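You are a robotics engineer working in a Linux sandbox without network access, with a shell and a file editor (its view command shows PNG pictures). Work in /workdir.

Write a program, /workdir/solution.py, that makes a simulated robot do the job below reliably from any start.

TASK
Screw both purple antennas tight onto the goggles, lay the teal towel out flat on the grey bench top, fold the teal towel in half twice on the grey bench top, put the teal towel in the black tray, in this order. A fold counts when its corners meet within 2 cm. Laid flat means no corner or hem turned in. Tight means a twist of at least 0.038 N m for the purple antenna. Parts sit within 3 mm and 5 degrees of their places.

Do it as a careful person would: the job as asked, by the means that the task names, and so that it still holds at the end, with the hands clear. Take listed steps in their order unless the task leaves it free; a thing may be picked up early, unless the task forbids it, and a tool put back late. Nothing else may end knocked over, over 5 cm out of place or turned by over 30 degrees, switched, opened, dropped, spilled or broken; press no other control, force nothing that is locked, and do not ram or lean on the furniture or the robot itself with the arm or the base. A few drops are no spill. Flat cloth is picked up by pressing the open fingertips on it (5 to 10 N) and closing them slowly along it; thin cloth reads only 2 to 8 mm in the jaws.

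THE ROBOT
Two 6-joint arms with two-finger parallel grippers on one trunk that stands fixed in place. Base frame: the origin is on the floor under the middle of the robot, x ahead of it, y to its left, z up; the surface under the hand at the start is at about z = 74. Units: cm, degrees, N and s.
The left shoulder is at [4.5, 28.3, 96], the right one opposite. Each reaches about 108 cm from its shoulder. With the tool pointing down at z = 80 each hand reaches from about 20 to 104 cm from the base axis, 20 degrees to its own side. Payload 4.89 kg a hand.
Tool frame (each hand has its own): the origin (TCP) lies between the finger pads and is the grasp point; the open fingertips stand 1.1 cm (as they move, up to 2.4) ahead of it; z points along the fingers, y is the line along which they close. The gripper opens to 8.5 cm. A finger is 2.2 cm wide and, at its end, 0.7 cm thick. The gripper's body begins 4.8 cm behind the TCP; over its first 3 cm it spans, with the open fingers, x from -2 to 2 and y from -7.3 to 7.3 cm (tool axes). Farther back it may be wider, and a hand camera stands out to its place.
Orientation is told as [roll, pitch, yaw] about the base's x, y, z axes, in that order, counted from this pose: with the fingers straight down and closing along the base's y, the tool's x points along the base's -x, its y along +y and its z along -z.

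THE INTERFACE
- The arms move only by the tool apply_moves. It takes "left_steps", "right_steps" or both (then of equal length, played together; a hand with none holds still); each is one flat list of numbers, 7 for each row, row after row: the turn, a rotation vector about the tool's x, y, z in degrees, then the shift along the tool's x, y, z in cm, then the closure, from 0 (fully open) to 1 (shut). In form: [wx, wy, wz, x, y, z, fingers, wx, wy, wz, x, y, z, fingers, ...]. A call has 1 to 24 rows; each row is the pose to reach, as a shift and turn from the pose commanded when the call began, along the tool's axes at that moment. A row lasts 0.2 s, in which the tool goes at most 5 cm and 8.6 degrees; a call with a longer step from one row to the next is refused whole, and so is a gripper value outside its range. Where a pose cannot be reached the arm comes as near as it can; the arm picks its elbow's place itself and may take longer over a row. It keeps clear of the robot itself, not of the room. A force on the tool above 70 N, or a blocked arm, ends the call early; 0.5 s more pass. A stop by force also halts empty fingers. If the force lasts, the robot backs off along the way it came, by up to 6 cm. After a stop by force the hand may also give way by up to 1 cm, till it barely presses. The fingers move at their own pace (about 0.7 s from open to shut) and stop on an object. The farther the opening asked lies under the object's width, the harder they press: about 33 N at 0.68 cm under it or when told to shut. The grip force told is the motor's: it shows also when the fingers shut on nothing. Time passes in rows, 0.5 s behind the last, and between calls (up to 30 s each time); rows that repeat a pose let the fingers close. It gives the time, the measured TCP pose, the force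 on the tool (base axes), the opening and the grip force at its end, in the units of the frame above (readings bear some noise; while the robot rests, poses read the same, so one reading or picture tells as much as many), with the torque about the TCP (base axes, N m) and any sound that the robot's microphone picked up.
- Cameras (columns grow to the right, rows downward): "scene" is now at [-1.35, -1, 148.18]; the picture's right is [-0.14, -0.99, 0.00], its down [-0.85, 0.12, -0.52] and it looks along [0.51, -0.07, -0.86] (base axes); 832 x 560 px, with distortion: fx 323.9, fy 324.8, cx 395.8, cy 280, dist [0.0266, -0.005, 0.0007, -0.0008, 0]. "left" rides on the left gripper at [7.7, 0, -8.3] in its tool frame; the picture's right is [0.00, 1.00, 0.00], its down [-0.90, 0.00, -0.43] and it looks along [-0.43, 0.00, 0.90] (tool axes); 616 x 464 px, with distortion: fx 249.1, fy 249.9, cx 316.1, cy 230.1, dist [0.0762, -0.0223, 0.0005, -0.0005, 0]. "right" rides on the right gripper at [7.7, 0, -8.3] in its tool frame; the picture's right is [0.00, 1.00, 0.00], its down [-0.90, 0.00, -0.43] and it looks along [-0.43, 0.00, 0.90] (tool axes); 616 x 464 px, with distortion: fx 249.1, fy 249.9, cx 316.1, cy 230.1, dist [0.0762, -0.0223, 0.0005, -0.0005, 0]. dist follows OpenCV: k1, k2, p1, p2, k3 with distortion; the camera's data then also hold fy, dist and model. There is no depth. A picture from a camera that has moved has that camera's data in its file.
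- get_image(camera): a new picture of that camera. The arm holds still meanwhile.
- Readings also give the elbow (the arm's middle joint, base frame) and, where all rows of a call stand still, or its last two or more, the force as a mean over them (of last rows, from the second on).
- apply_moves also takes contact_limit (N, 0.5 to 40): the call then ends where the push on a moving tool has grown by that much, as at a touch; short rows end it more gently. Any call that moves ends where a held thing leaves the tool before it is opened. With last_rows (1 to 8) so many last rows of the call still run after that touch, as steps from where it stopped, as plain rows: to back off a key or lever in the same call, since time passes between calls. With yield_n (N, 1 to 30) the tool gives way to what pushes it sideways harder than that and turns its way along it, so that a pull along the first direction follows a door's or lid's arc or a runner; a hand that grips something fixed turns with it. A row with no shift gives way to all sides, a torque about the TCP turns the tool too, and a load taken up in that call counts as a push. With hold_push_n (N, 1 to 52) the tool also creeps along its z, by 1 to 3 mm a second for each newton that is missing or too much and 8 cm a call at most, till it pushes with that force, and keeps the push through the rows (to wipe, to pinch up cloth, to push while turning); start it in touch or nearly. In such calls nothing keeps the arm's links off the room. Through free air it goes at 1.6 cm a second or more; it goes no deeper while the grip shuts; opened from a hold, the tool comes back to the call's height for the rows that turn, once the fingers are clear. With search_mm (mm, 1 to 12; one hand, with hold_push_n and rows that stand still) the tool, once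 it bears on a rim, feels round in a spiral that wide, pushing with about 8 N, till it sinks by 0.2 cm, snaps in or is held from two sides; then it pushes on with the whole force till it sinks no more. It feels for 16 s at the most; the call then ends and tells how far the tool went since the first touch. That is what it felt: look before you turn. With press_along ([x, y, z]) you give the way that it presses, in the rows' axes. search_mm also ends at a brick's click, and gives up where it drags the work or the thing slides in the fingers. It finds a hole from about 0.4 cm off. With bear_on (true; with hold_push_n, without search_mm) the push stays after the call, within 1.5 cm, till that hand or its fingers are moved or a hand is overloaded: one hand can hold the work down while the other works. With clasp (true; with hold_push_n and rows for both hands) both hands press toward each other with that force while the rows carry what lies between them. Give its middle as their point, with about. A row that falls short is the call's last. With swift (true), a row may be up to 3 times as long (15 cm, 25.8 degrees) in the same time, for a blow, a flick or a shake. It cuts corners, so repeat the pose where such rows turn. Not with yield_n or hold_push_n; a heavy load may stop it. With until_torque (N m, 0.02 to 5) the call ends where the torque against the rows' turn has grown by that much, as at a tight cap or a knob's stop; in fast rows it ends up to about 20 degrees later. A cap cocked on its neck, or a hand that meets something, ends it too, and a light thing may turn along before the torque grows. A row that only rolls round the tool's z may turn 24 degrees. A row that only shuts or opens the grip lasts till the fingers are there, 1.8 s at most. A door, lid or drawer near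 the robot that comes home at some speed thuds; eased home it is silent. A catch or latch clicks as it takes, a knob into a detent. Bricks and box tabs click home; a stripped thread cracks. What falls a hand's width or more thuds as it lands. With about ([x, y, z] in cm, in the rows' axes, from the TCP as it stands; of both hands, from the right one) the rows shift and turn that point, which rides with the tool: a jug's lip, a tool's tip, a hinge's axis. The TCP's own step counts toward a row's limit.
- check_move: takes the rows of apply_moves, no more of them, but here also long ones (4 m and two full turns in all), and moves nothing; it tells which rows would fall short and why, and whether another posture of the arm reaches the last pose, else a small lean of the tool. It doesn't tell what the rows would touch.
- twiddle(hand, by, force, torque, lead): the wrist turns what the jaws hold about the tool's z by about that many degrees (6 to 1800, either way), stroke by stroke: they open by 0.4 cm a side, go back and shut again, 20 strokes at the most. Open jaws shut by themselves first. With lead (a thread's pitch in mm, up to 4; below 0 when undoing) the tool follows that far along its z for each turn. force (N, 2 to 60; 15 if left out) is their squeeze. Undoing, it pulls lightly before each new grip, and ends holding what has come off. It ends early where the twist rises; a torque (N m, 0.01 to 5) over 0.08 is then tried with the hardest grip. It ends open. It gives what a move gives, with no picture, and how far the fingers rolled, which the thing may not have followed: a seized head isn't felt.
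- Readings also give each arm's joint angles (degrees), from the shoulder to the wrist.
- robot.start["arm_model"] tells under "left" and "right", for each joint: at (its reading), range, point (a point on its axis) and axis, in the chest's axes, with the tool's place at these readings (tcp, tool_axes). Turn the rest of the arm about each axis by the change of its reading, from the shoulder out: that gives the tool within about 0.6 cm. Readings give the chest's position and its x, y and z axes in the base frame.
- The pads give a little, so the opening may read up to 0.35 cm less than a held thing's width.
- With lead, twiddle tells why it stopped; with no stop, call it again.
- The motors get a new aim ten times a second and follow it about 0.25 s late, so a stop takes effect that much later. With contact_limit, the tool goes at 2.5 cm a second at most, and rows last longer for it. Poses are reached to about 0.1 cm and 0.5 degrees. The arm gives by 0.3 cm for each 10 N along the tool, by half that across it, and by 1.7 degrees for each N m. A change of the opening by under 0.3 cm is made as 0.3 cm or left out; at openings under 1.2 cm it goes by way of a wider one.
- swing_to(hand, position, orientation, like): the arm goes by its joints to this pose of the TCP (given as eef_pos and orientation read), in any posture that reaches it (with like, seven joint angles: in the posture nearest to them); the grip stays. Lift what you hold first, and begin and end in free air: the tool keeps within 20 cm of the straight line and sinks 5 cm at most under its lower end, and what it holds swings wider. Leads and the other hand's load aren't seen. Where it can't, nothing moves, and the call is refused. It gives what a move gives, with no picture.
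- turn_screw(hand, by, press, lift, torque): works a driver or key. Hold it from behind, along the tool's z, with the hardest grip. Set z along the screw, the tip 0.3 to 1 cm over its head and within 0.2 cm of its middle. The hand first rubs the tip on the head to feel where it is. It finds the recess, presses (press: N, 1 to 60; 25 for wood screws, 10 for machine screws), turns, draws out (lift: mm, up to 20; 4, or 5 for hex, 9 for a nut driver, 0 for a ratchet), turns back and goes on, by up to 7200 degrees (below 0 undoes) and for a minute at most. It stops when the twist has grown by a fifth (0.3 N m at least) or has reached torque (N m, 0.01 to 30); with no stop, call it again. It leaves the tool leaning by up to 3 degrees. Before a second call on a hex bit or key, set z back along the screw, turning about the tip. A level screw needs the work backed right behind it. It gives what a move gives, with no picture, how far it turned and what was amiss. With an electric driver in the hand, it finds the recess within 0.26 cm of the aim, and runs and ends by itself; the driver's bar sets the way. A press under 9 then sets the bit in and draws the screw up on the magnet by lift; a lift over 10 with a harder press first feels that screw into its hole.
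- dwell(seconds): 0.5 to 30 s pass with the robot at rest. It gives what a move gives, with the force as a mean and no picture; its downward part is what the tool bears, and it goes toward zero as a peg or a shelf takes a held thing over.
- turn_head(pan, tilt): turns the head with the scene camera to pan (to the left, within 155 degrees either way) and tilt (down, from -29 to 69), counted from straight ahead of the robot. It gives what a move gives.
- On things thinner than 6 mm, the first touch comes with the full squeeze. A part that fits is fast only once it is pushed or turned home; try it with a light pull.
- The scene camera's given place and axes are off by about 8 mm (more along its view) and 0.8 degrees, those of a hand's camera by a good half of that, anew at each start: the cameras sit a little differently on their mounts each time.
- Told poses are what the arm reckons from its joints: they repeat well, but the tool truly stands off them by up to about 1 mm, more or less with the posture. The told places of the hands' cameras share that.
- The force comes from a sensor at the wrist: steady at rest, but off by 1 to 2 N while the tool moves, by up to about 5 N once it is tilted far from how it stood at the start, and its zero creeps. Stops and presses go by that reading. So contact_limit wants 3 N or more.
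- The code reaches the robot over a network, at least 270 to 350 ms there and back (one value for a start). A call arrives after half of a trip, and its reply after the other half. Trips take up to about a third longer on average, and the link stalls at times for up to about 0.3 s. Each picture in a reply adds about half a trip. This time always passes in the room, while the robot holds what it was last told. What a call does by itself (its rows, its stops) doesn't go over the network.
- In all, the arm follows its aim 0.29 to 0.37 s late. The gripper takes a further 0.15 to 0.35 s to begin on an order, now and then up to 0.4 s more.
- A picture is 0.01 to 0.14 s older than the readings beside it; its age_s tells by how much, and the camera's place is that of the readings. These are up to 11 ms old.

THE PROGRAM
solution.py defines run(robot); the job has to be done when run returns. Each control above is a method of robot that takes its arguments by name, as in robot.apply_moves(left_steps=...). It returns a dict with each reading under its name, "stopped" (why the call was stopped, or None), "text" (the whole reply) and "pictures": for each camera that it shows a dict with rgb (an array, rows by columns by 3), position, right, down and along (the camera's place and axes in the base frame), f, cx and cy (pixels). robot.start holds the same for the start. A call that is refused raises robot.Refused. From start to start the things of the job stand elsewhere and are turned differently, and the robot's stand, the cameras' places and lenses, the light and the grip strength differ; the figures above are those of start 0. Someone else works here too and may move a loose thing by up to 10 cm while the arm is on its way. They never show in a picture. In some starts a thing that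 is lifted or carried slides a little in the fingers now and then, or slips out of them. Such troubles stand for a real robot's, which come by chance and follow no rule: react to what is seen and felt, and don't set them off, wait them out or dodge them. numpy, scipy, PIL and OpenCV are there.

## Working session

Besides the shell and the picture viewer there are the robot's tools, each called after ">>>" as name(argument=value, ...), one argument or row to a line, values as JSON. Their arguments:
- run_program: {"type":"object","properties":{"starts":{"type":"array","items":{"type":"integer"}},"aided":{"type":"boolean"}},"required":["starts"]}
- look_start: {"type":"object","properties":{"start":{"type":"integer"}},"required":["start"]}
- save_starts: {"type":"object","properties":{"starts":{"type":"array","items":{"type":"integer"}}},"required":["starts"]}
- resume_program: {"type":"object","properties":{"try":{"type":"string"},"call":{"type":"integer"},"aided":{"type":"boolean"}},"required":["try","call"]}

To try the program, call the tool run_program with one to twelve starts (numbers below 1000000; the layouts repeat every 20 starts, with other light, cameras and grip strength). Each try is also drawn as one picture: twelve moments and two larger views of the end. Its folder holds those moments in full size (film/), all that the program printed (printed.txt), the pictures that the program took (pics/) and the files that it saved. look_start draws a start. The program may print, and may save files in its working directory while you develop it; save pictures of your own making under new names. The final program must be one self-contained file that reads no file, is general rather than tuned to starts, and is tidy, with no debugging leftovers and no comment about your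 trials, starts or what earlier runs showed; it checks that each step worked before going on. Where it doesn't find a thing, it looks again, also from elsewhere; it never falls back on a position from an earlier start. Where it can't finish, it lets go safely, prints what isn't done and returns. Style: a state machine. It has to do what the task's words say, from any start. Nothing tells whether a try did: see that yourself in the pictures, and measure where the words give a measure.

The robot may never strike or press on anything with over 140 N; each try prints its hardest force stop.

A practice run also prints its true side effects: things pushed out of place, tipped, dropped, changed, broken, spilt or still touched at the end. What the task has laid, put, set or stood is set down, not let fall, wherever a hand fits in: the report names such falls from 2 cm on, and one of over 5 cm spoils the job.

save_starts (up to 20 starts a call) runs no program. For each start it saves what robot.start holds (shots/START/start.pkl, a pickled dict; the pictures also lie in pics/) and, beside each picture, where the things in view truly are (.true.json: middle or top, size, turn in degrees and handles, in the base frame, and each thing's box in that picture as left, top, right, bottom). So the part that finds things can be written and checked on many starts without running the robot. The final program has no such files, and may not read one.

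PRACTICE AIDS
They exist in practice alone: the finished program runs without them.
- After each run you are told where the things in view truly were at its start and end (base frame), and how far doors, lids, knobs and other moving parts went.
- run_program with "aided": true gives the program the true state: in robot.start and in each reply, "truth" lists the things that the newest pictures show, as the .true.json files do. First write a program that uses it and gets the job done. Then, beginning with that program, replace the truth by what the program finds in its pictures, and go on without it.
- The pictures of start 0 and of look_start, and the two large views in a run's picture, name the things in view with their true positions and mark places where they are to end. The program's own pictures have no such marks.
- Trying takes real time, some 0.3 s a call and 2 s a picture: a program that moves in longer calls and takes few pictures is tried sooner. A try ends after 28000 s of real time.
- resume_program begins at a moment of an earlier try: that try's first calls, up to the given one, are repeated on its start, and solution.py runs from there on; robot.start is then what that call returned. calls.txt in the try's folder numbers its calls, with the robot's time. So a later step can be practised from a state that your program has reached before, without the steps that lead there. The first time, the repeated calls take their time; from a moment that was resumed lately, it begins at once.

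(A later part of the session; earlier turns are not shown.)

>>> run_program(
  starts=[3,10,11,13,15,16,17,9,1,0,7,6],
  aided=true,
)

```text
start 3: the program ran to its end; ended at 331 s after 150 calls; force stops 2, the hardest at 70 N; side effects: none; picture: runs/037_start3/film.png
truly, at the start (base frame, cm): video goggles middle [45.1, -24.2, 76.6], turned 64.0 degrees; purple antenna middle [64.5, -30.9, 74.8], turned -63.0 degrees; purple antenna middle [68.3, -25.8, 74.8], turned 150.0 degrees; teal towel middle [61.2, -1.1, 76.6], its own corners [[60.4, 1.2, 74.3], [52.7, -9.6, 74.7], [68.4, -9.6, 74.8], [55.0, 10.9, 76.0]], 23% lying open; grey bench top top [64.9, 16.0, 74.0], turned -90.0 degrees; black tray top [48.9, -51.8, 74.4], turned -90.0 degrees; antenna holder middle [58.9, -29.0, 74.9], turned -90.0 degrees; black tray middle [48.9, -51.8, 75.7], turned -90.0 degrees
truly, at the end (base frame, cm): video goggles middle [45.1, -24.2, 76.6], turned 64.0 degrees; purple antenna middle [64.5, -30.9, 74.8], turned -63.0 degrees; purple antenna middle [68.3, -25.8, 74.8], turned 150.0 degrees; teal towel middle [49.0, -49.5, 76.5], its own corners [[40.8, -47.1, 76.9], [57.3, -58.7, 74.7], [57.6, -58.6, 76.2], [58.3, -59.5, 76.3]], 25% lying open; grey bench top top [64.9, 16.0, 74.0], turned -90.0 degrees; black tray top [48.9, -51.8, 74.4], turned -90.0 degrees; black tray middle [48.9, -51.8, 75.7], turned -90.0 degrees; antenna holder middle [58.9, -29.0, 74.9], turned -90.0 degrees; folded orange t-shirt middle [49.3, 78.2, 77.1], turned -89.0 degrees; folded orange t-shirt middle [50.2, 78.7, 75.0], turned -91.0 degrees
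done 0

start 10: the program ran to its end; ended at 264 s after 121 calls; force stops 0; side effects: none; picture: runs/037_start10/film.png
truly, at the start (base frame, cm): video goggles middle [47.6, -18.3, 76.6], turned -73.0 degrees; purple antenna middle [70.5, -28.8, 74.8], turned 92.0 degrees; purple antenna middle [62.9, -32.0, 74.8], turned -2.0 degrees; teal towel middle [59.3, 8.0, 76.6], its own corners [[56.9, 11.1, 74.3], [52.6, -2.2, 74.7], [64.9, 13.5, 74.4], [52.4, 19.3, 74.3]], 25% lying open; grey bench top top [69.9, 21.0, 74.0], turned -90.0 degrees; black tray top [53.9, -46.8, 74.4], turned -90.0 degrees; antenna holder middle [63.9, -24.0, 74.9], turned -90.0 degrees; black tray middle [53.9, -46.8, 75.7], turned -90.0 degrees
truly, at the end (base frame, cm): video goggles middle [47.6, -18.3, 76.6], turned -73.0 degrees; purple antenna middle [70.5, -28.8, 74.8], turned 92.0 degrees; purple antenna middle [62.9, -32.0, 74.8], turned -2.0 degrees; teal towel middle [54.4, -45.6, 76.2], its own corners [[63.9, -54.8, 76.1], [63.3, -52.2, 75.2], [62.8, -52.7, 74.7], [64.4, -53.4, 76.5]], 23% lying open; grey bench top top [69.9, 21.0, 74.0], turned -90.0 degrees; black tray top [53.9, -46.8, 74.4], turned -90.0 degrees; black tray middle [53.9, -46.8, 75.7], turned -90.0 degrees; antenna holder middle [63.9, -24.0, 74.9], turned -90.0 degrees; folded orange t-shirt middle [54.4, 83.2, 77.1], turned -89.0 degrees
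done 1

start 11: the program ran to its end; ended at 305 s after 148 calls; force stops 0; side effects: none; picture: runs/037_start11/film.png
truly, at the start (base frame, cm): video goggles middle [46.4, -28.5, 76.6], turned -39.0 degrees; purple antenna middle [67.4, -41.8, 74.8], turned 39.0 degrees; purple antenna middle [60.3, -33.3, 74.8], turned 178.0 degrees; teal towel middle [56.3, -2.4, 76.4], its own corners [[55.4, 1.5, 74.3], [49.9, -11.6, 74.5], [63.7, -10.6, 77.6], [49.2, 11.2, 74.3]], 25% lying open; grey bench top top [69.9, 11.0, 74.0], turned -90.0 degrees; black tray top [53.9, -56.8, 74.4], turned -90.0 degrees; antenna holder middle [63.9, -34.0, 74.9], turned -90.0 degrees; black tray middle [53.9, -56.8, 75.7], turned -90.0 degrees
truly, at the end (base frame, cm): video goggles middle [46.4, -28.5, 76.6], turned -39.0 degrees; purple antenna middle [67.4, -41.8, 74.8], turned 39.0 degrees; purple antenna middle [60.3, -33.3, 74.8], turned 178.0 degrees; teal towel middle [50.5, -53.0, 76.7], its own corners [[64.8, -63.4, 74.8], [45.5, -53.7, 74.6], [56.2, -44.4, 74.5], [63.9, -62.0, 75.5]], 34% lying open; grey bench top top [69.9, 11.0, 74.0], turned -90.0 degrees; black tray top [53.9, -56.8, 74.4], turned -90.0 degrees; black tray middle [53.9, -56.8, 75.7], turned -90.0 degrees; antenna holder middle [63.9, -34.0, 74.9], turned -90.0 degrees; folded orange t-shirt middle [54.4, 73.2, 77.1], turned -89.0 degrees; folded orange t-shirt middle [55.2, 73.7, 75.0], turned -91.0 degrees
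done 2

start 13: the program ran to its end; ended at 337 s after 147 calls; force stops 1, the hardest at 70 N; side effects: none; picture: runs/037_start13/film.png
truly, at the start (base frame, cm): video goggles middle [43.9, -18.8, 76.6], turned 122.0 degrees; purple antenna middle [66.5, -29.8, 74.8], turned 18.0 degrees; purple antenna middle [67.0, -21.3, 74.8], turned 93.0 degrees; teal towel middle [55.8, 8.0, 76.5], its own corners [[54.5, 11.2, 74.3], [48.4, -1.1, 74.6], [63.2, -0.5, 75.5], [49.0, 21.0, 74.3]], 25% lying open; grey bench top top [64.9, 21.0, 74.0], turned -90.0 degrees; black tray top [48.9, -46.8, 74.4], turned -90.0 degrees; antenna holder middle [58.9, -24.0, 74.9], turned -90.0 degrees; black tray middle [48.9, -46.8, 75.7], turned -90.0 degrees
truly, at the end (base frame, cm): video goggles middle [43.9, -18.8, 76.6], turned 122.0 degrees; purple antenna middle [66.5, -29.8, 74.8], turned 18.0 degrees; purple antenna middle [67.0, -21.3, 74.8], turned 93.0 degrees; teal towel middle [51.9, 20.6, 74.3], its own corners [[38.1, 42.2, 74.3], [67.2, 42.2, 74.3], [66.9, -0.8, 75.2], [38.2, -1.7, 74.3]], 97% lying open; grey bench top top [64.9, 21.0, 74.0], turned -90.0 degrees; antenna holder middle [58.9, -24.0, 74.9], turned -90.0 degrees; orange club t-shirt middle [82.8, 82.0, 77.5], its own corners (two of the hem, then the upper outer ends) [[74.7, 82.4, 74.2], [82.3, 84.3, 74.1], [84.4, 72.2, 74.1], [76.7, 89.3, 74.3]], the middle of its top edge [91.9, 76.7, 74.2], 17% lying open
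slow

start 15: the program ran to its end; ended at 310 s after 144 calls; force stops 0; side effects: none; picture: runs/037_start15/film.png
truly, at the start (base frame, cm): video goggles middle [31.9, -14.1, 76.6], turned 59.0 degrees; purple antenna middle [37.7, -31.7, 74.8], turned -1.0 degrees; purple antenna middle [30.6, -32.5, 74.8], turned 91.0 degrees; teal towel middle [50.1, 7.8, 76.4], its own corners [[48.9, 10.1, 74.3], [41.2, -0.4, 74.9], [56.9, -1.1, 77.0], [43.2, 17.7, 74.3]], 25% lying open; grey bench top top [54.9, 21.0, 74.0], turned -90.0 degrees; black tray top [38.9, -46.8, 74.4], turned -90.0 degrees; antenna holder middle [48.9, -24.0, 74.9], turned -90.0 degrees; black tray middle [38.9, -46.8, 75.7], turned -90.0 degrees
truly, at the end (base frame, cm): video goggles middle [31.9, -14.1, 76.6], turned 59.0 degrees; purple antenna middle [37.7, -31.7, 74.8], turned -1.0 degrees; purple antenna middle [30.6, -32.5, 74.8], turned 91.0 degrees; teal towel middle [40.1, -46.5, 76.4], its own corners [[49.8, -53.5, 77.5], [50.4, -52.8, 76.2], [50.1, -52.7, 74.7], [49.7, -52.8, 78.6]], 23% lying open; grey bench top top [54.9, 21.0, 74.0], turned -90.0 degrees; black tray top [38.9, -46.8, 74.4], turned -90.0 degrees; black tray middle [38.9, -46.8, 75.7], turned -90.0 degrees; antenna holder middle [48.9, -24.0, 74.9], turned -90.0 degrees; folded orange t-shirt middle [40.2, 83.7, 75.0], turned -91.0 degrees
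done 4

start 16: the program ran to its end; ended at 255 s after 126 calls; force stops 1, the hardest at 70 N; side effects: none; picture: runs/037_start16/film.png
truly, at the start (base frame, cm): video goggles middle [39.0, -25.7, 76.6], turned 105.0 degrees; purple antenna middle [56.0, -24.4, 74.8], turned -120.0 degrees; purple antenna middle [48.7, -41.6, 74.8], turned 94.0 degrees; teal towel middle [45.8, -9.3, 76.7], its own corners [[45.2, -7.4, 74.3], [36.9, -17.2, 74.8], [54.7, -9.9, 76.0], [40.6, 4.2, 74.3]], 23% lying open; grey bench top top [59.9, 11.0, 74.0], turned -90.0 degrees; black tray top [43.9, -56.8, 74.4], turned -90.0 degrees; black tray middle [43.9, -56.8, 75.7], turned -90.0 degrees; antenna holder middle [53.9, -34.0, 74.9], turned -90.0 degrees
truly, at the end (base frame, cm): video goggles middle [39.0, -25.7, 76.6], turned 105.0 degrees; purple antenna middle [56.0, -24.4, 74.8], turned -120.0 degrees; purple antenna middle [48.7, -41.6, 74.8], turned 94.0 degrees; teal towel middle [43.1, -54.8, 76.2], its own corners [[54.6, -63.6, 76.1], [53.1, -61.2, 74.7], [39.5, -60.6, 74.7], [55.0, -61.8, 77.2]], 27% lying open; grey bench top top [59.9, 11.0, 74.0], turned -90.0 degrees; black tray top [43.9, -56.8, 74.4], turned -90.0 degrees; black tray middle [43.9, -56.8, 75.7], turned -90.0 degrees; folded orange t-shirt middle [44.3, 73.2, 77.1], turned -89.0 degrees; antenna holder middle [53.9, -34.0, 74.9], turned -90.0 degrees; folded orange t-shirt middle [45.2, 73.7, 75.0], turned -91.0 degrees
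done 5

start 17: the program ran to its end; ended at 287 s after 138 calls; force stops 1, the hardest at 70 N; side effects: none; picture: runs/037_start17/film.png
truly, at the start (base frame, cm): video goggles middle [35.4, -25.6, 76.6], turned 1.0 degrees; purple antenna middle [46.6, -14.6, 74.8], turned 60.0 degrees; purple antenna middle [57.6, -21.0, 74.8], turned 7.0 degrees; teal towel middle [53.0, -1.1, 76.6], its own corners [[52.4, 1.2, 74.3], [44.0, -9.0, 74.7], [60.8, -0.2, 75.3], [49.3, 14.2, 74.3]], 25% lying open; grey bench top top [59.9, 21.0, 74.0], turned -90.0 degrees; black tray top [43.9, -46.8, 74.4], turned -90.0 degrees; antenna holder middle [53.9, -24.0, 74.9], turned -90.0 degrees; black tray middle [43.9, -46.8, 75.7], turned -90.0 degrees
truly, at the end (base frame, cm): video goggles middle [35.4, -25.6, 76.6], turned 1.0 degrees; purple antenna middle [43.9, -19.1, 74.8], turned 58.0 degrees; purple antenna middle [57.6, -21.0, 74.8], turned 7.0 degrees; teal towel middle [42.0, -41.0, 76.3], its own corners [[53.1, -55.1, 75.6], [52.4, -52.6, 75.0], [47.6, -22.6, 76.4], [35.8, -31.8, 77.1]], 34% lying open; grey bench top top [59.9, 21.0, 74.0], turned -90.0 degrees; black tray top [43.9, -46.8, 74.4], turned -90.0 degrees; black tray middle [43.9, -46.8, 75.7], turned -90.0 degrees; antenna holder middle [53.9, -24.0, 74.9], turned -90.0 degrees; folded orange t-shirt middle [44.3, 83.2, 77.1], turned -89.0 degrees; folded orange t-shirt middle [45.2, 83.7, 75.0], turned -91.0 degrees
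done 6

start 9: the program ran to its end; ended at 316 s after 149 calls; force stops 0; side effects: none; picture: runs/037_start9/film.png
truly, at the start (base frame, cm): video goggles middle [41.3, -12.8, 76.6], turned 125.0 degrees; purple antenna middle [65.5, -11.7, 74.8], turned -101.0 degrees; purple antenna middle [65.2, -23.1, 74.8], turned -47.0 degrees; teal towel middle [59.8, 7.8, 76.5], its own corners [[59.6, 10.8, 74.3], [50.8, 0.2, 74.6], [67.2, 10.9, 75.0], [56.1, 22.1, 74.3]], 24% lying open; grey bench top top [64.9, 26.0, 74.0], turned -90.0 degrees; black tray top [48.9, -41.8, 74.4], turned -90.0 degrees; antenna holder middle [58.9, -19.0, 74.9], turned -90.0 degrees; black tray middle [48.9, -41.8, 75.7], turned -90.0 degrees
truly, at the end (base frame, cm): video goggles middle [41.3, -12.8, 76.6], turned 125.0 degrees; purple antenna middle [65.5, -11.7, 74.8], turned -101.0 degrees; purple antenna middle [65.2, -23.1, 74.8], turned -47.0 degrees; teal towel middle [62.1, 14.8, 74.7], its own corners [[56.0, 1.9, 74.8], [50.5, 29.2, 74.8], [51.2, 27.2, 74.3], [55.6, -1.9, 74.7]], 48% lying open; grey bench top top [64.9, 26.0, 74.0], turned -90.0 degrees; antenna holder middle [58.9, -19.0, 74.9], turned -90.0 degrees
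setback 1 a move was stopped: the arm fell short

start 1: the program ran to its end; ended at 347 s after 157 calls; force stops 1, the hardest at 70 N; side effects: none; picture: runs/037_start1/film.png
truly, at the start (base frame, cm): video goggles middle [41.7, -35.2, 76.6], turned 88.0 degrees; purple antenna middle [50.4, -43.4, 74.8], turned 168.0 degrees; purple antenna middle [33.3, -27.5, 74.8], turned -95.0 degrees; teal towel middle [51.1, -10.5, 76.5], its own corners [[49.5, -8.0, 74.3], [43.7, -19.6, 74.9], [57.8, -6.9, 74.3], [43.0, 0.7, 74.3]], 24% lying open; grey bench top top [59.9, 11.0, 74.0], turned -90.0 degrees; black tray top [43.9, -56.8, 74.4], turned -90.0 degrees; antenna holder middle [53.9, -34.0, 74.9], turned -90.0 degrees; black tray middle [43.9, -56.8, 75.7], turned -90.0 degrees
truly, at the end (base frame, cm): video goggles middle [41.7, -35.2, 76.6], turned 88.0 degrees; purple antenna middle [50.4, -43.4, 74.8], turned 168.0 degrees; purple antenna middle [33.3, -27.5, 74.8], turned -95.0 degrees; teal towel middle [42.7, -56.5, 76.1], its own corners [[55.2, -62.6, 76.5], [47.2, -53.2, 74.7], [54.6, -61.7, 75.1], [54.8, -63.9, 75.0]], 26% lying open; grey bench top top [59.9, 11.0, 74.0], turned -90.0 degrees; black tray top [43.9, -56.8, 74.4], turned -90.0 degrees; black tray middle [43.9, -56.8, 75.7], turned -90.0 degrees; folded orange t-shirt middle [44.3, 73.2, 77.1], turned -89.0 degrees; folded orange t-shirt middle [45.2, 73.7, 75.0], turned -91.0 degrees; antenna holder middle [53.9, -34.0, 74.9], turned -90.0 degrees
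done 8

start 0: the program ran to its end; ended at 237 s after 113 calls; force stops 0; side effects: none; picture: runs/037_start0/film.png
truly, at the start (base frame, cm): video goggles middle [31.5, -10.3, 76.6], turned 123.0 degrees; purple antenna middle [56.8, -22.8, 74.8], turned 45.0 degrees; purple antenna middle [51.7, -28.4, 74.8], turned 152.0 degrees; teal towel middle [47.5, 4.2, 76.1], its own corners [[45.8, 6.1, 74.3], [38.9, -5.5, 74.7], [64.9, 5.4, 74.3], [40.1, 15.3, 75.2]], 32% lying open; grey bench top top [54.9, 26.0, 74.0], turned -90.0 degrees; black tray top [38.9, -41.8, 74.4], turned -90.0 degrees; antenna holder middle [48.9, -19.0, 74.9], turned -90.0 degrees; black tray middle [38.9, -41.8, 75.7], turned -90.0 degrees
truly, at the end (base frame, cm): video goggles middle [31.5, -10.3, 76.6], turned 123.0 degrees; purple antenna middle [56.8, -22.8, 74.8], turned 45.0 degrees; purple antenna middle [51.7, -28.5, 74.8], turned 152.0 degrees; teal towel middle [38.3, -40.4, 76.4], its own corners [[47.4, -49.6, 75.1], [48.6, -51.9, 74.7], [36.6, -40.1, 74.7], [48.4, -48.8, 74.7]], 23% lying open; grey bench top top [54.9, 26.0, 74.0], turned -90.0 degrees; black tray top [38.9, -41.8, 74.4], turned -90.0 degrees; black tray middle [38.9, -41.8, 75.7], turned -90.0 degrees; antenna holder middle [48.9, -19.0, 74.9], turned -90.0 degrees
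done 9

start 7: the program ran to its end; ended at 162 s after 80 calls; force stops 1, the hardest at 70 N; side effects: none; picture: runs/037_start7/film.png
truly, at the start (base frame, cm): video goggles middle [40.3, -16.4, 76.6], turned -66.0 degrees; purple antenna middle [61.2, -15.4, 74.8], turned -148.0 degrees; purple antenna middle [63.6, -30.1, 74.8], turned 36.0 degrees; teal towel middle [56.4, -2.0, 76.4], its own corners [[54.9, 0.9, 74.3], [48.9, -10.9, 75.0], [63.9, -0.2, 74.3], [48.6, 9.6, 74.3]], 24% lying open; grey bench top top [64.9, 21.0, 74.0], turned -90.0 degrees; black tray top [48.9, -46.8, 74.4], turned -90.0 degrees; antenna holder middle [58.9, -24.0, 74.9], turned -90.0 degrees; black tray middle [48.9, -46.8, 75.7], turned -90.0 degrees
truly, at the end (base frame, cm): video goggles middle [40.3, -16.4, 76.6], turned -66.0 degrees; purple antenna middle [61.2, -15.4, 74.8], turned -148.0 degrees; teal towel middle [62.5, 15.7, 74.6], its own corners [[53.0, 1.2, 74.8], [51.1, 29.4, 75.2], [50.7, 29.0, 74.4], [53.6, -0.5, 74.3]], 51% lying open; grey bench top top [64.9, 21.0, 74.0], turned -90.0 degrees; antenna holder middle [58.9, -24.0, 74.9], turned -90.0 degrees
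setback 1 a move was stopped: the arm fell short

start 6: the program ran to its end; ended at 314 s after 144 calls; force stops 1, the hardest at 70 N; side effects: none; picture: runs/037_start6/film.png
truly, at the start (base frame, cm): video goggles middle [35.1, -13.2, 76.6], turned -1.0 degrees; purple antenna middle [56.4, -17.9, 74.8], turned -121.0 degrees; purple antenna middle [54.5, -13.9, 74.8], turned -132.0 degrees; teal towel middle [47.1, 2.4, 76.3], its own corners [[46.2, 4.3, 74.3], [39.3, -5.7, 74.6], [57.4, -4.8, 77.1], [40.4, 15.1, 74.3]], 24% lying open; grey bench top top [54.9, 26.0, 74.0], turned -90.0 degrees; black tray top [38.9, -41.8, 74.4], turned -90.0 degrees; antenna holder middle [48.9, -19.0, 74.9], turned -90.0 degrees; black tray middle [38.9, -41.8, 75.7], turned -90.0 degrees
truly, at the end (base frame, cm): video goggles middle [35.1, -13.2, 76.6], turned -1.0 degrees; purple antenna middle [56.4, -17.9, 74.8], turned -121.0 degrees; purple antenna middle [54.5, -13.9, 74.8], turned -132.0 degrees; teal towel middle [52.8, 22.2, 74.3], its own corners [[38.6, 44.5, 74.3], [68.3, 43.3, 75.0], [65.3, -0.4, 74.3], [36.7, 1.5, 74.5]], 99% lying open; grey bench top top [54.9, 26.0, 74.0], turned -90.0 degrees; black tray top [38.9, -41.8, 74.4], turned -90.0 degrees; antenna holder middle [48.9, -19.0, 74.9], turned -90.0 degrees
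slow
```

```bash
cd /workdir; for s in 3 10 11 15 16 17 1 0 9 7; do echo "== $s"; grep -E "^(variant|FOLD1|START|GRIP|SET |OPEN|FOLD2|PRESSED|PAT|SGRIP|FREE|SETBACK|  crease)" runs/037_start$s/log.txt | cut -c1-190; done
```

```text
== 3
variant 0 {'r': 11.2, 'pat': 0, 'inset': 2.4, 'slack': 0.0, 's': 0.5, 'drag': -3} 37.0 -6.0422020512197
FOLD1 Ln(-0.2 0.3 0.5) Lf(-1.3 -29.3 0.3) Rn(-0.2 0.2 2.6) Rf(-1.4 -28.3 1.1) m29.6 (0.51, 76.6)
START C(0.3 -0.2 0.5) D(0.2 -0.2 2.6) B(-28.3 -0.2 1.1) A(-29.3 -0.0 0.3) max 29.6 (0.51, 76.6) F 0.8
GRIP C(-0.1 -0.4 0.5) D(-0.1 -0.5 2.2) B(-27.7 1.1 3.6) A(-28.2 0.7 2.9) max 28.2 (0.45, 79.4) F 1.3
SET C(-0.1 -0.4 0.3) D(-0.2 -0.4 1.6) B(-2.9 2.8 4.4) A(-3.6 3.5 4.5) max 5.2 (0.26, 79.0) F 0.8
  crease [-13.5, -13.4, -12.5]
OPEN C(-0.1 -0.4 0.3) D(-0.1 -0.5 1.2) B(1.3 -1.4 2.4) A(0.6 -0.4 3.0) max 1.7 (0.28, 78.7) F 2.3
FOLD2 C(-0.1 -0.4 0.3) D(-0.1 -0.5 1.2) B(1.3 -1.4 2.4) A(0.6 -0.4 3.0) max 1.7 (0.28, 78.7) F 1.5
  crease [-13.7, -13.4, -12.5]
SGRIP C(0.3 0.3 2.7) D(0.1 -0.0 4.0) B(1.1 -0.7 4.2) A(0.2 -0.0 6.6) max 1.3 (0.25, 80.6) F 0.3
FREE C(-0.9 2.3 0.7) D(-1.0 2.0 2.2) B(-0.2 1.2 2.3) A(-10.5 20.0 2.9) max 21.4 (0.25, 81.3) F 0.9
== 10
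variant 1 {'r': 11.2, 'pat': 1, 'inset': 2.4, 'slack': 0.0, 's': 0.5, 'drag': 1} 39.2 0.1011368750383621
FOLD1 Ln(-0.2 0.2 0.3) Lf(1.0 -29.5 0.3) Rn(-0.1 0.5 0.8) Rf(1.7 -28.4 0.9) m30.0 (0.52, 75.7)
START C(0.2 -0.2 0.3) D(0.5 -0.1 0.8) B(-28.5 0.4 0.9) A(-29.5 -0.4 0.3) max 30.0 (0.52, 75.7) F 0.3
GRIP C(-1.0 -0.7 0.3) D(-0.4 -0.6 0.8) B(-28.3 0.9 3.8) A(-28.7 0.5 3.3) max 28.3 (0.46, 78.6) F 2.6
SET C(-0.9 -0.7 0.3) D(-0.3 -0.6 0.9) B(-3.2 2.8 4.7) A(-3.8 3.4 4.9) max 5.3 (0.27, 78.9) F 4.5
  crease [-13.8, -13.6, -12.8]
OPEN C(-0.9 -0.6 0.3) D(-0.3 -0.6 0.8) B(1.1 -1.5 1.6) A(-0.6 -1.0 3.6) max 2.1 (0.28, 77.6) F 4.6
FOLD2 C(-0.9 -0.6 0.3) D(-0.3 -0.6 0.8) B(1.1 -1.5 1.6) A(-0.6 -1.0 3.6) max 2.1 (0.28, 77.6) F 1.1
  crease [-14.3, -13.6, -12.8]
PRESSED C(-0.9 -0.6 0.2) D(-0.3 -0.6 0.6) B(1.2 -1.4 1.3) A(-0.4 -1.4 1.8) max 2.2 (0.28, 77.5) F 1.7
PAT C(-0.9 -0.6 0.3) D(-0.3 -0.6 0.8) B(1.2 -1.4 1.6) A(-0.4 -1.3 3.0) max 2.2 (0.28, 77.5) F 0.4
SGRIP C(-0.1 0.2 2.6) D(-0.0 -0.0 3.3) B(0.9 -1.0 5.2) A(0.0 -0.1 6.3) max 1.6 (0.25, 81.0) F 0.4
FREE C(-2.0 1.9 0.7) D(-2.5 1.5 1.2) B(-0.0 0.6 2.1) A(-1.5 0.3 2.5) max 2.7 (0.23, 78.9) F 0.2
== 11
variant 2 {'r': 11.2, 'pat': 2, 'inset': 2.4, 'slack': 0.0, 's': 0.5, 'drag': -3} 39.2 -11.382814025575044
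FOLD1 Ln(-0.5 0.2 0.6) Lf(1.6 -29.3 0.4) Rn(-0.3 0.2 1.1) Rf(1.7 -28.1 0.9) m29.6 (0.51, 75.8)
START C(0.2 -0.5 0.6) D(0.2 -0.3 1.1) B(-28.2 -0.4 0.9) A(-29.4 -0.5 0.4) max 29.6 (0.51, 75.8) F 0.5
GRIP C(0.2 -0.5 0.6) D(0.2 -0.3 1.1) B(-28.0 0.7 3.3) A(-28.1 0.6 2.9) max 28.3 (0.46, 79.3) F 3.1
SET C(0.2 -0.4 0.6) D(0.2 -0.2 1.2) B(-3.3 3.1 4.3) A(-3.6 3.3 4.0) max 5.2 (0.27, 78.7) F 2.8
  crease [-12.7, -12.0, -11.3]
OPEN C(0.3 -0.4 0.3) D(0.2 -0.3 0.9) B(2.4 -2.2 1.2) A(-0.9 0.3 3.1) max 4.1 (0.29, 78.3) F 2.5
FOLD2 C(0.3 -0.4 0.3) D(0.2 -0.3 0.9) B(2.5 -2.2 1.2) A(-0.9 0.3 3.1) max 4.2 (0.29, 78.3) F 0.8
  crease [-12.7, -12.0, -11.3]
PRESSED C(0.3 -0.4 0.3) D(0.2 -0.2 0.9) B(2.5 -2.2 1.2) A(-1.9 1.0 4.2) max 5.5 (0.29, 78.2) F 3.1
PAT C(0.7 -0.5 0.3) D(0.7 -0.3 0.8) B(3.7 -2.1 1.1) A(1.2 -1.5 3.5) max 3.5 (0.29, 77.5) F 0.3
SGRIP C(0.7 -0.2 1.2) D(0.6 0.4 3.0) B(3.0 -1.4 3.3) A(2.3 -0.5 5.3) max 2.9 (0.27, 79.5) F 1.5
FREE C(-19.7 10.9 0.5) D(-9.2 20.4 0.6) B(-1.9 0.1 0.8) A(-3.2 1.2 1.5) max 21.6 (0.34, 80.8) F 0.9
== 15
variant 4 {'r': 11.2, 'pat': 1, 'inset': 3.2, 'slack': 0.0, 's': 0.5, 'drag': -3} 37.0 3.862596057043996
FOLD1 Ln(-0.4 0.1 0.3) Lf(-0.7 -29.2 0.7) Rn(0.2 0.6 1.3) Rf(-0.1 -28.2 0.9) m29.8 (0.51, 75.8)
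START C(0.1 -0.4 0.3) D(0.6 0.2 1.3) B(-28.2 0.2 0.9) A(-29.2 -0.4 0.7) max 29.8 (0.51, 75.8) F 0.8
GRIP C(-0.8 -0.5 0.3) D(-0.0 -0.3 1.1) B(-28.3 0.8 3.2) A(-29.0 -0.0 2.7) max 29.0 (0.47, 78.7) F 3.1
SET C(-0.7 -0.5 0.3) D(-0.0 -0.3 1.2) B(-3.3 3.8 4.7) A(-4.2 4.7 5.2) max 6.5 (0.26, 79.2) F 2.6
  crease [-14.2, -14.9, -14.8]
OPEN C(-0.7 -0.5 0.3) D(0.1 -0.3 1.0) B(0.6 0.9 2.3) A(-0.6 0.3 2.4) max 2.0 (0.27, 78.2) F 1.8
FOLD2 C(-0.7 -0.5 0.3) D(0.1 -0.3 1.0) B(0.6 0.9 2.3) A(-0.6 0.3 2.4) max 2.0 (0.27, 78.2) F 1.1
  crease [-14.9, -15.0, -14.8]
PRESSED C(-0.7 -0.5 0.2) D(0.1 -0.3 0.6) B(0.6 0.8 0.8) A(-0.6 0.3 1.5) max 1.9 (0.27, 78.2) F 3.3
PAT C(-0.7 -0.5 0.3) D(0.1 -0.3 1.0) B(0.7 0.9 2.2) A(-0.5 0.3 2.5) max 2.1 (0.27, 78.2) F 1.1
SGRIP C(-0.3 0.8 2.5) D(0.2 0.8 4.8) B(0.1 0.9 5.7) A(-0.6 1.1 7.0) max 0.8 (0.23, 81.1) F 0.4
FREE C(-1.1 -0.3 0.7) D(-1.0 -0.6 2.2) B(-0.3 0.1 3.5) A(-1.0 0.1 4.6) max 0.9 (0.23, 79.5) F 1.0
== 16
variant 5 {'r': 11.2, 'pat': 2, 'inset': 3.2, 'slack': 0.0, 's': 0.5, 'drag': 1} 37.0 -7.253040526997236
FOLD1 Ln(-0.2 0.2 0.3) Lf(0.3 -29.6 0.4) Rn(0.3 0.6 1.0) Rf(0.2 -27.5 0.9) m30.2 (0.52, 75.9)
START C(0.2 -0.2 0.3) D(0.5 0.3 1.0) B(-27.5 -0.3 0.9) A(-29.6 -0.2 0.4) max 30.2 (0.52, 75.9) F 0.5
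GRIP C(-0.8 0.1 0.3) D(-0.2 0.8 0.8) B(-28.3 1.1 3.1) A(-28.7 0.9 3.9) max 28.5 (0.44, 79.3) F 0.9
SET C(-0.9 0.2 0.3) D(-0.2 0.8 0.9) B(-3.8 4.2 4.2) A(-3.3 3.9 4.9) max 5.0 (0.27, 78.9) F 0.4
  crease [-14.0, -13.9, -14.1]
OPEN C(-0.9 0.2 0.3) D(-0.1 0.8 0.7) B(1.1 -0.6 1.8) A(-0.2 0.7 3.0) max 2.1 (0.28, 77.4) F 1.2
FOLD2 C(-0.9 0.2 0.3) D(-0.1 0.8 0.7) B(1.1 -0.6 1.8) A(-0.2 0.7 3.0) max 2.1 (0.28, 77.4) F 0.8
  crease [-14.4, -13.9, -14.1]
PRESSED C(-0.9 0.2 0.3) D(-0.1 0.8 0.6) B(1.0 -0.3 2.3) A(-0.4 0.7 2.7) max 1.9 (0.28, 77.4) F 2.1
PAT C(-0.1 -0.3 0.3) D(0.6 0.3 0.7) B(1.9 -1.0 1.7) A(1.2 -0.6 3.0) max 2.1 (0.27, 77.2) F 0.6
SGRIP C(0.3 0.9 2.4) D(0.6 0.7 2.9) B(1.4 -0.3 5.3) A(0.9 0.3 6.0) max 1.6 (0.25, 80.0) F 0.7
FREE C(-4.1 15.4 0.7) D(-3.4 1.8 0.7) B(-1.0 0.3 2.1) A(-2.8 -0.1 3.2) max 15.5 (0.27, 79.5) F 0.4
== 17
variant 6 {'r': 11.2, 'pat': 0, 'inset': 2.4, 'slack': 0.6, 's': 0.5, 'drag': -3} 37.0 -8.517119191866037
FOLD1 Ln(-0.4 0.1 0.3) Lf(-0.5 -29.6 0.7) Rn(0.0 0.4 1.4) Rf(-0.6 -27.7 0.9) m30.0 (0.51, 76.0)
START C(0.1 -0.4 0.3) D(0.4 0.0 1.4) B(-27.7 -0.5 0.9) A(-29.6 -0.4 0.7) max 30.0 (0.51, 76.0) F 0.3
GRIP C(-1.0 -0.6 0.3) D(-0.3 -0.6 1.2) B(-28.3 0.7 3.2) A(-29.0 0.3 3.5) max 28.7 (0.46, 79.3) F 1.0
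SET C(-1.0 -0.6 0.3) D(-0.3 -0.6 1.1) B(-3.6 3.3 4.6) A(-3.6 3.5 5.3) max 5.3 (0.26, 79.3) F 2.9
  crease [-14.0, -13.9, -12.7]
OPEN C(-1.0 -0.6 0.3) D(-0.2 -0.6 1.1) B(1.8 -0.1 3.0) A(-1.8 -0.2 4.6) max 3.6 (0.27, 78.6) F 2.3
FOLD2 C(-1.0 -0.6 0.3) D(-0.2 -0.6 1.1) B(1.8 -0.1 3.0) A(-1.7 -0.2 4.6) max 3.5 (0.27, 78.6) F 0.7
  crease [-14.1, -13.9, -12.7]
SGRIP C(-0.2 1.4 2.4) D(0.2 0.4 3.6) B(1.4 -0.6 4.7) A(-0.8 1.3 7.2) max 2.9 (0.26, 81.3) F 0.6
FREE C(-31.6 9.6 2.4) D(-2.2 1.9 1.0) B(0.2 0.9 1.6) A(-21.3 20.4 3.1) max 33.0 (0.34, 79.3) F 0.4
== 1
variant 8 {'r': 11.2, 'pat': 2, 'inset': 2.4, 'slack': 0.6, 's': 0.5, 'drag': -3} 37.0 -16.605238887635778
FOLD1 Ln(0.1 0.5 0.7) Lf(-2.6 -29.1 0.3) Rn(-0.3 0.4 1.7) Rf(-2.4 -28.1 0.9) m29.7 (0.51, 75.8)
START C(0.5 0.0 0.7) D(0.3 -0.4 1.7) B(-28.2 -0.1 0.9) A(-29.3 -0.2 0.3) max 29.7 (0.51, 75.8) F 0.5
GRIP C(0.4 -0.2 0.6) D(0.2 -0.5 1.5) B(-28.2 0.9 3.5) A(-28.2 0.9 2.6) max 28.5 (0.47, 79.5) F 1.5
SET C(0.3 -0.2 0.5) D(0.1 -0.3 1.6) B(-3.2 2.9 4.3) A(-3.6 3.4 3.9) max 5.2 (0.26, 79.9) F 1.7
  crease [-14.4, -13.7, -12.6]
OPEN C(0.3 -0.2 0.3) D(0.1 -0.4 1.4) B(1.4 -0.4 2.6) A(-1.6 0.8 4.0) max 3.2 (0.28, 78.0) F 1.8
FOLD2 C(0.3 -0.2 0.3) D(0.1 -0.4 1.4) B(1.4 -0.4 2.6) A(-1.6 0.8 4.0) max 3.2 (0.28, 78.0) F 1.1
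  crease [-14.4, -13.6, -12.6]
PRESSED C(0.3 -0.2 0.3) D(0.1 -0.3 1.5) B(1.4 -0.1 3.0) A(-1.2 0.7 3.1) max 2.7 (0.28, 78.0) F 1.4
PAT C(0.5 -0.2 0.3) D(0.4 -0.6 1.3) B(1.9 -0.5 2.4) A(0.2 -0.9 3.1) max 1.8 (0.28, 77.9) F 0.6
SGRIP C(0.6 0.1 2.6) D(0.6 -0.2 3.3) B(1.5 -0.8 4.1) A(0.7 -0.5 5.5) max 1.3 (0.25, 79.8) F 0.8
FREE C(-10.7 8.0 0.7) D(-2.7 0.1 1.1) B(-0.5 -0.3 1.0) A(-1.8 -0.6 2.5) max 13.1 (0.26, 78.6) F 0.3
== 0
variant 9 {'r': 11.2, 'pat': 0, 'inset': 3.2, 'slack': 0.6, 's': 0.5, 'drag': 1} 37.0 7.590941156007315
FOLD1 Ln(-0.2 0.2 0.3) Lf(-0.6 -29.5 0.3) Rn(0.1 0.6 1.8) Rf(-0.7 -28.0 1.0) m30.1 (0.51, 75.8)
START C(0.2 -0.2 0.3) D(0.6 0.1 1.8) B(-28.0 -0.2 1.0) A(-29.5 -0.1 0.3) max 30.1 (0.51, 75.8) F 0.4
GRIP C(-0.4 -0.4 0.3) D(-0.0 -0.3 1.5) B(-28.3 1.2 3.7) A(-28.7 0.7 2.6) max 28.7 (0.45, 79.3) F 4.0
SET C(-0.4 -0.4 0.3) D(-0.0 -0.2 1.7) B(-3.4 3.8 4.7) A(-4.2 4.6 4.7) max 6.4 (0.27, 78.7) F 4.6
  crease [-13.3, -13.3, -12.4]
OPEN C(-0.4 -0.4 0.3) D(0.1 -0.3 0.9) B(2.5 -0.5 1.6) A(-0.4 0.7 5.4) max 3.1 (0.29, 79.4) F 2.6
FOLD2 C(-0.4 -0.4 0.3) D(0.1 -0.3 0.9) B(2.5 -0.5 1.6) A(-0.4 0.7 5.4) max 3.1 (0.29, 79.4) F 0.6
  crease [-13.4, -13.4, -12.4]
SGRIP C(0.6 1.7 2.6) D(0.9 1.3 3.0) B(2.2 0.0 4.8) A(1.1 1.0 7.4) max 2.3 (0.25, 82.3) F 0.5
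FREE C(-1.2 1.0 0.7) D(-0.3 2.0 1.1) B(1.9 0.6 0.7) A(-9.2 13.3 0.7) max 16.8 (0.23, 80.0) F 0.8
== 9
variant 7 {'r': 11.2, 'pat': 1, 'inset': 2.4, 'slack': 0.6, 's': 0.5, 'drag': 1} 37.0 5.0230019402929065
FOLD1 Ln(4.0 -25.5 0.8) Lf(-1.5 1.8 0.8) Rn(3.6 -29.3 0.7) Rf(-0.8 -0.2 0.3) m31.5 (0.48, 76.6)
START C(-0.1 -0.8 0.3) D(1.9 -1.3 0.8) B(-25.8 1.2 0.8) A(-29.5 0.4 0.7) max 31.5 (0.48, 76.6) F 0.8
SETBACK a move was stopped: the arm fell short t 314.9 [56.47, 0.54, 89.84] [0.4, -0.1, 45.5] F [0.0, 0.0, 0.1] w 7.04 gf 0.1  t 314.9 [71.0, -2.46, 88.8] [0.1, -0.1, 126.7] F [0.6, -1.0, -0
== 7
variant 10 {'r': 11.2, 'pat': 1, 'inset': 3.2, 'slack': 0.6, 's': 0.5, 'drag': -3} 37.0 1.8080408421142327
FOLD1 Ln(-0.7 0.2 0.4) Lf(2.2 -29.3 0.3) Rn(-0.3 0.6 1.2) Rf(1.6 -27.6 0.8) m30.0 (0.51, 76.2)
START C(0.3 -0.7 0.4) D(0.7 -0.3 1.2) B(-27.6 -1.2 0.8) A(-29.3 -0.7 0.3) max 30.0 (0.51, 76.2) F 0.7
SETBACK a move was stopped: the arm fell short t 161.1 [54.62, 1.04, 84.57] [0.2, 0.1, 50.7] F [0.0, -0.4, 0.2] w 7.00 gf 0.0  t 161.1 [73.53, 2.69, 85.75] [-0.2, 0.1, 141.1] F [0.0, 0.3, 0.
```

```bash
cd /workdir; cat dev/pick.py dev/crop.py; ls runs/037_start3/pics | tail -12; tail -30 runs/037_start3/calls.txt | cut -c1-100; grep -h "STOP" runs/037_start{9,7}/log.txt | tail -2 | cut -c1-900
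```

```text
import sys,glob,json,os,re
# pick.py run starts marker offset : picture of the look that precedes a STATE line
for s in sys.argv[2].split(','):
    d=f'/workdir/runs/{sys.argv[1]}_start{s}'
    fs=[f for f in sorted(glob.glob(d+'/pics/*_left.png'),key=lambda f:int(os.path.basename(f).split('_')[0])) if not os.path.basename(f).startswith('000')][1:]
    def z(f):
        j=json.load(open(f[:-4]+'.json')); j=j['camera'] if isinstance(j.get('camera'),dict) else j; return j['position'][2]
    fs=[f for f in fs if z(f)>115]
    st=[l for l in open(d+'/log.txt') if l.startswith('STATE')]
    idx=[i for i,l in enumerate(st) if l.startswith(sys.argv[3])]
    print(fs[idx[0]-len(st)] if idx else '/workdir/v/black.png')
import cv2,numpy as np,sys,os
# crop.py out cols size files... : crops round the teal blob
out,cols,sz=sys.argv[1],int(sys.argv[2]),int(sys.argv[3]); ims=[]
for f in sys.argv[4:]:
    im=cv2.imread(f); b,g,r=[im[...,k].astype(int) for k in range(3)]; m=(g-r>30)&(b-r>25)
    if m.sum()>100:
        ys,xs=np.nonzero(m); x0,x1,y0,y1=*np.percentile(xs,[.2,99.8]),*np.percentile(ys,[.2,99.8]); h=int(max(x1-x0,y1-y0)/2+12)
        im=cv2.getRectSubPix(im,(2*h,2*h),((x0+x1)/2,(y0+y1)/2))
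    im=cv2.resize(im,(sz,sz),interpolation=cv2.INTER_CUBIC)
    cv2.putText(im,(f.split("_start")[-1].split("/")[0]+":" if "_start" in f else "")+os.path.basename(f)[:-4],(3,14),0,0.5,(0,255,255),1); ims.append(im)
while len(ims)%cols: ims.append(ims[0]*0)
cv2.imwrite(out,np.vstack([np.hstack(ims[i:i+cols]) for i in range(0,len(ims),cols)]))
143_right.json
143_right.png
158_right.json
158_right.png
163_right.json
163_right.png
165_left.json
165_left.png
168_right.json
168_right.png
185_right.json
185_right.png
121 260.1 s apply_moves
122 261.5 s apply_moves
123 264.0 s apply_moves
124 265.6 s apply_moves
125 267.0 s apply_moves
126 271.6 s apply_moves
127 272.0 s get_image
128 275.0 s apply_moves
129 277.4 s apply_moves
130 279.3 s dwell
131 279.7 s get_image
132 284.5 s apply_moves
133 284.8 s get_image
134 287.4 s apply_moves
135 292.2 s apply_moves
136 292.6 s get_image
137 294.0 s apply_moves
138 295.8 s apply_moves
139 297.6 s apply_moves
140 299.9 s apply_moves
141 304.9 s apply_moves
142 306.3 s apply_moves
143 311.5 s apply_moves
144 316.5 s apply_moves
145 320.3 s apply_moves
146 324.0 s apply_moves
147 325.8 s apply_moves
148 327.6 s dwell
149 330.1 s apply_moves
150 330.4 s get_image
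STOP stopped in row 12 (left hand): the force on the tool passed its limit at 70 N (the readings are from after the stop); the commanded pose is  t: 84.0 | left_eef_pos: [36.35, 52.66, 76.49] | left_orientation: [0.0, 0.0, 104.7] | left_ft_force: [1.9, 0.2, 1.3] | left_torque: [0.02, 0.18, 0.03] | left_gripper_width: 0.25 | left_grasp_force: 24.0 | left_joint angles: [-43.9, 9.5, 0.0, 152.3, 161.7, 90.0, 60.8] | left_elbow: [11.51, 46.4, 137.9] | right_eef_pos: [58.96, 17.47, 76.44] | right_orientation: [0.1, 0.0, 169.0] | right_ft_force: [0.2, 0.6, 0.6] | right_torque: [-0.01, -0.01, 0.0] | right_gripper_width: 0.55 | right_grasp_force: 4.8 | right_joint angles: [38.7, 54.8, 0.0, 65.6, 120.4, 90.1, -130.4] | right_elbow: [32.71, -19.7, 120.5] | left joints allow a turn about the tool's z of: [230.0, -110.0] | right joints allow a turn about the tool's z of: [300.0, -40.0] | chest positi
STOP the arm fell short t: 161.1 | left_eef_pos: [54.62, 1.04, 84.57] | left_orientation: [0.2, 0.1, 50.7] | left_ft_force: [0.0, -0.4, 0.2] | left_torque: [0.08, -0.01, 0.0] | left_gripper_width: 7.0 | left_grasp_force: 0.0 | left_joint angles: [27.9, 30.0, 0.0, 97.8, 127.5, 89.9, 78.6] | left_elbow: [24.5, 31.41, 132.83] | right_eef_pos: [73.53, 2.69, 85.75] | right_orientation: [-0.2, 0.1, 141.1] | right_ft_force: [0.0, 0.3, 0.2] | right_torque: [-0.04, 0.0, 0.02] | right_gripper_width: 7.0 | right_grasp_force: 0.1 | right_joint angles: [24.0, 50.6, 0.0, 58.9, 109.8, 90.0, -117.1] | right_elbow: [35.7, -28.01, 123.02] | right hand out of reach, approached as far as the arm can: row 1 (row 1: the arm would meet the other arm; short by 1.7 cm and 0.0 degrees) | left joints allow a turn about the tool's z of: [250.0, -90.0] | right joints allow a turn about the tool's z of: [290.0, -50.0
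```

```bash
cd /workdir; python3 dev/crop.py v/a.png 4 400 $(python3 dev/pick.py 037 3,10,11,15,16,17,1,0 "STATE 2"); python3 dev/crop.py v/b.png 4 400 $(for s in 3 10 11 15 16 17 1 0; do ls runs/037_start$s/pics/*_right.png | sort -t/ -k4 -n | tail -1; done)
```

```text
(no output)
```

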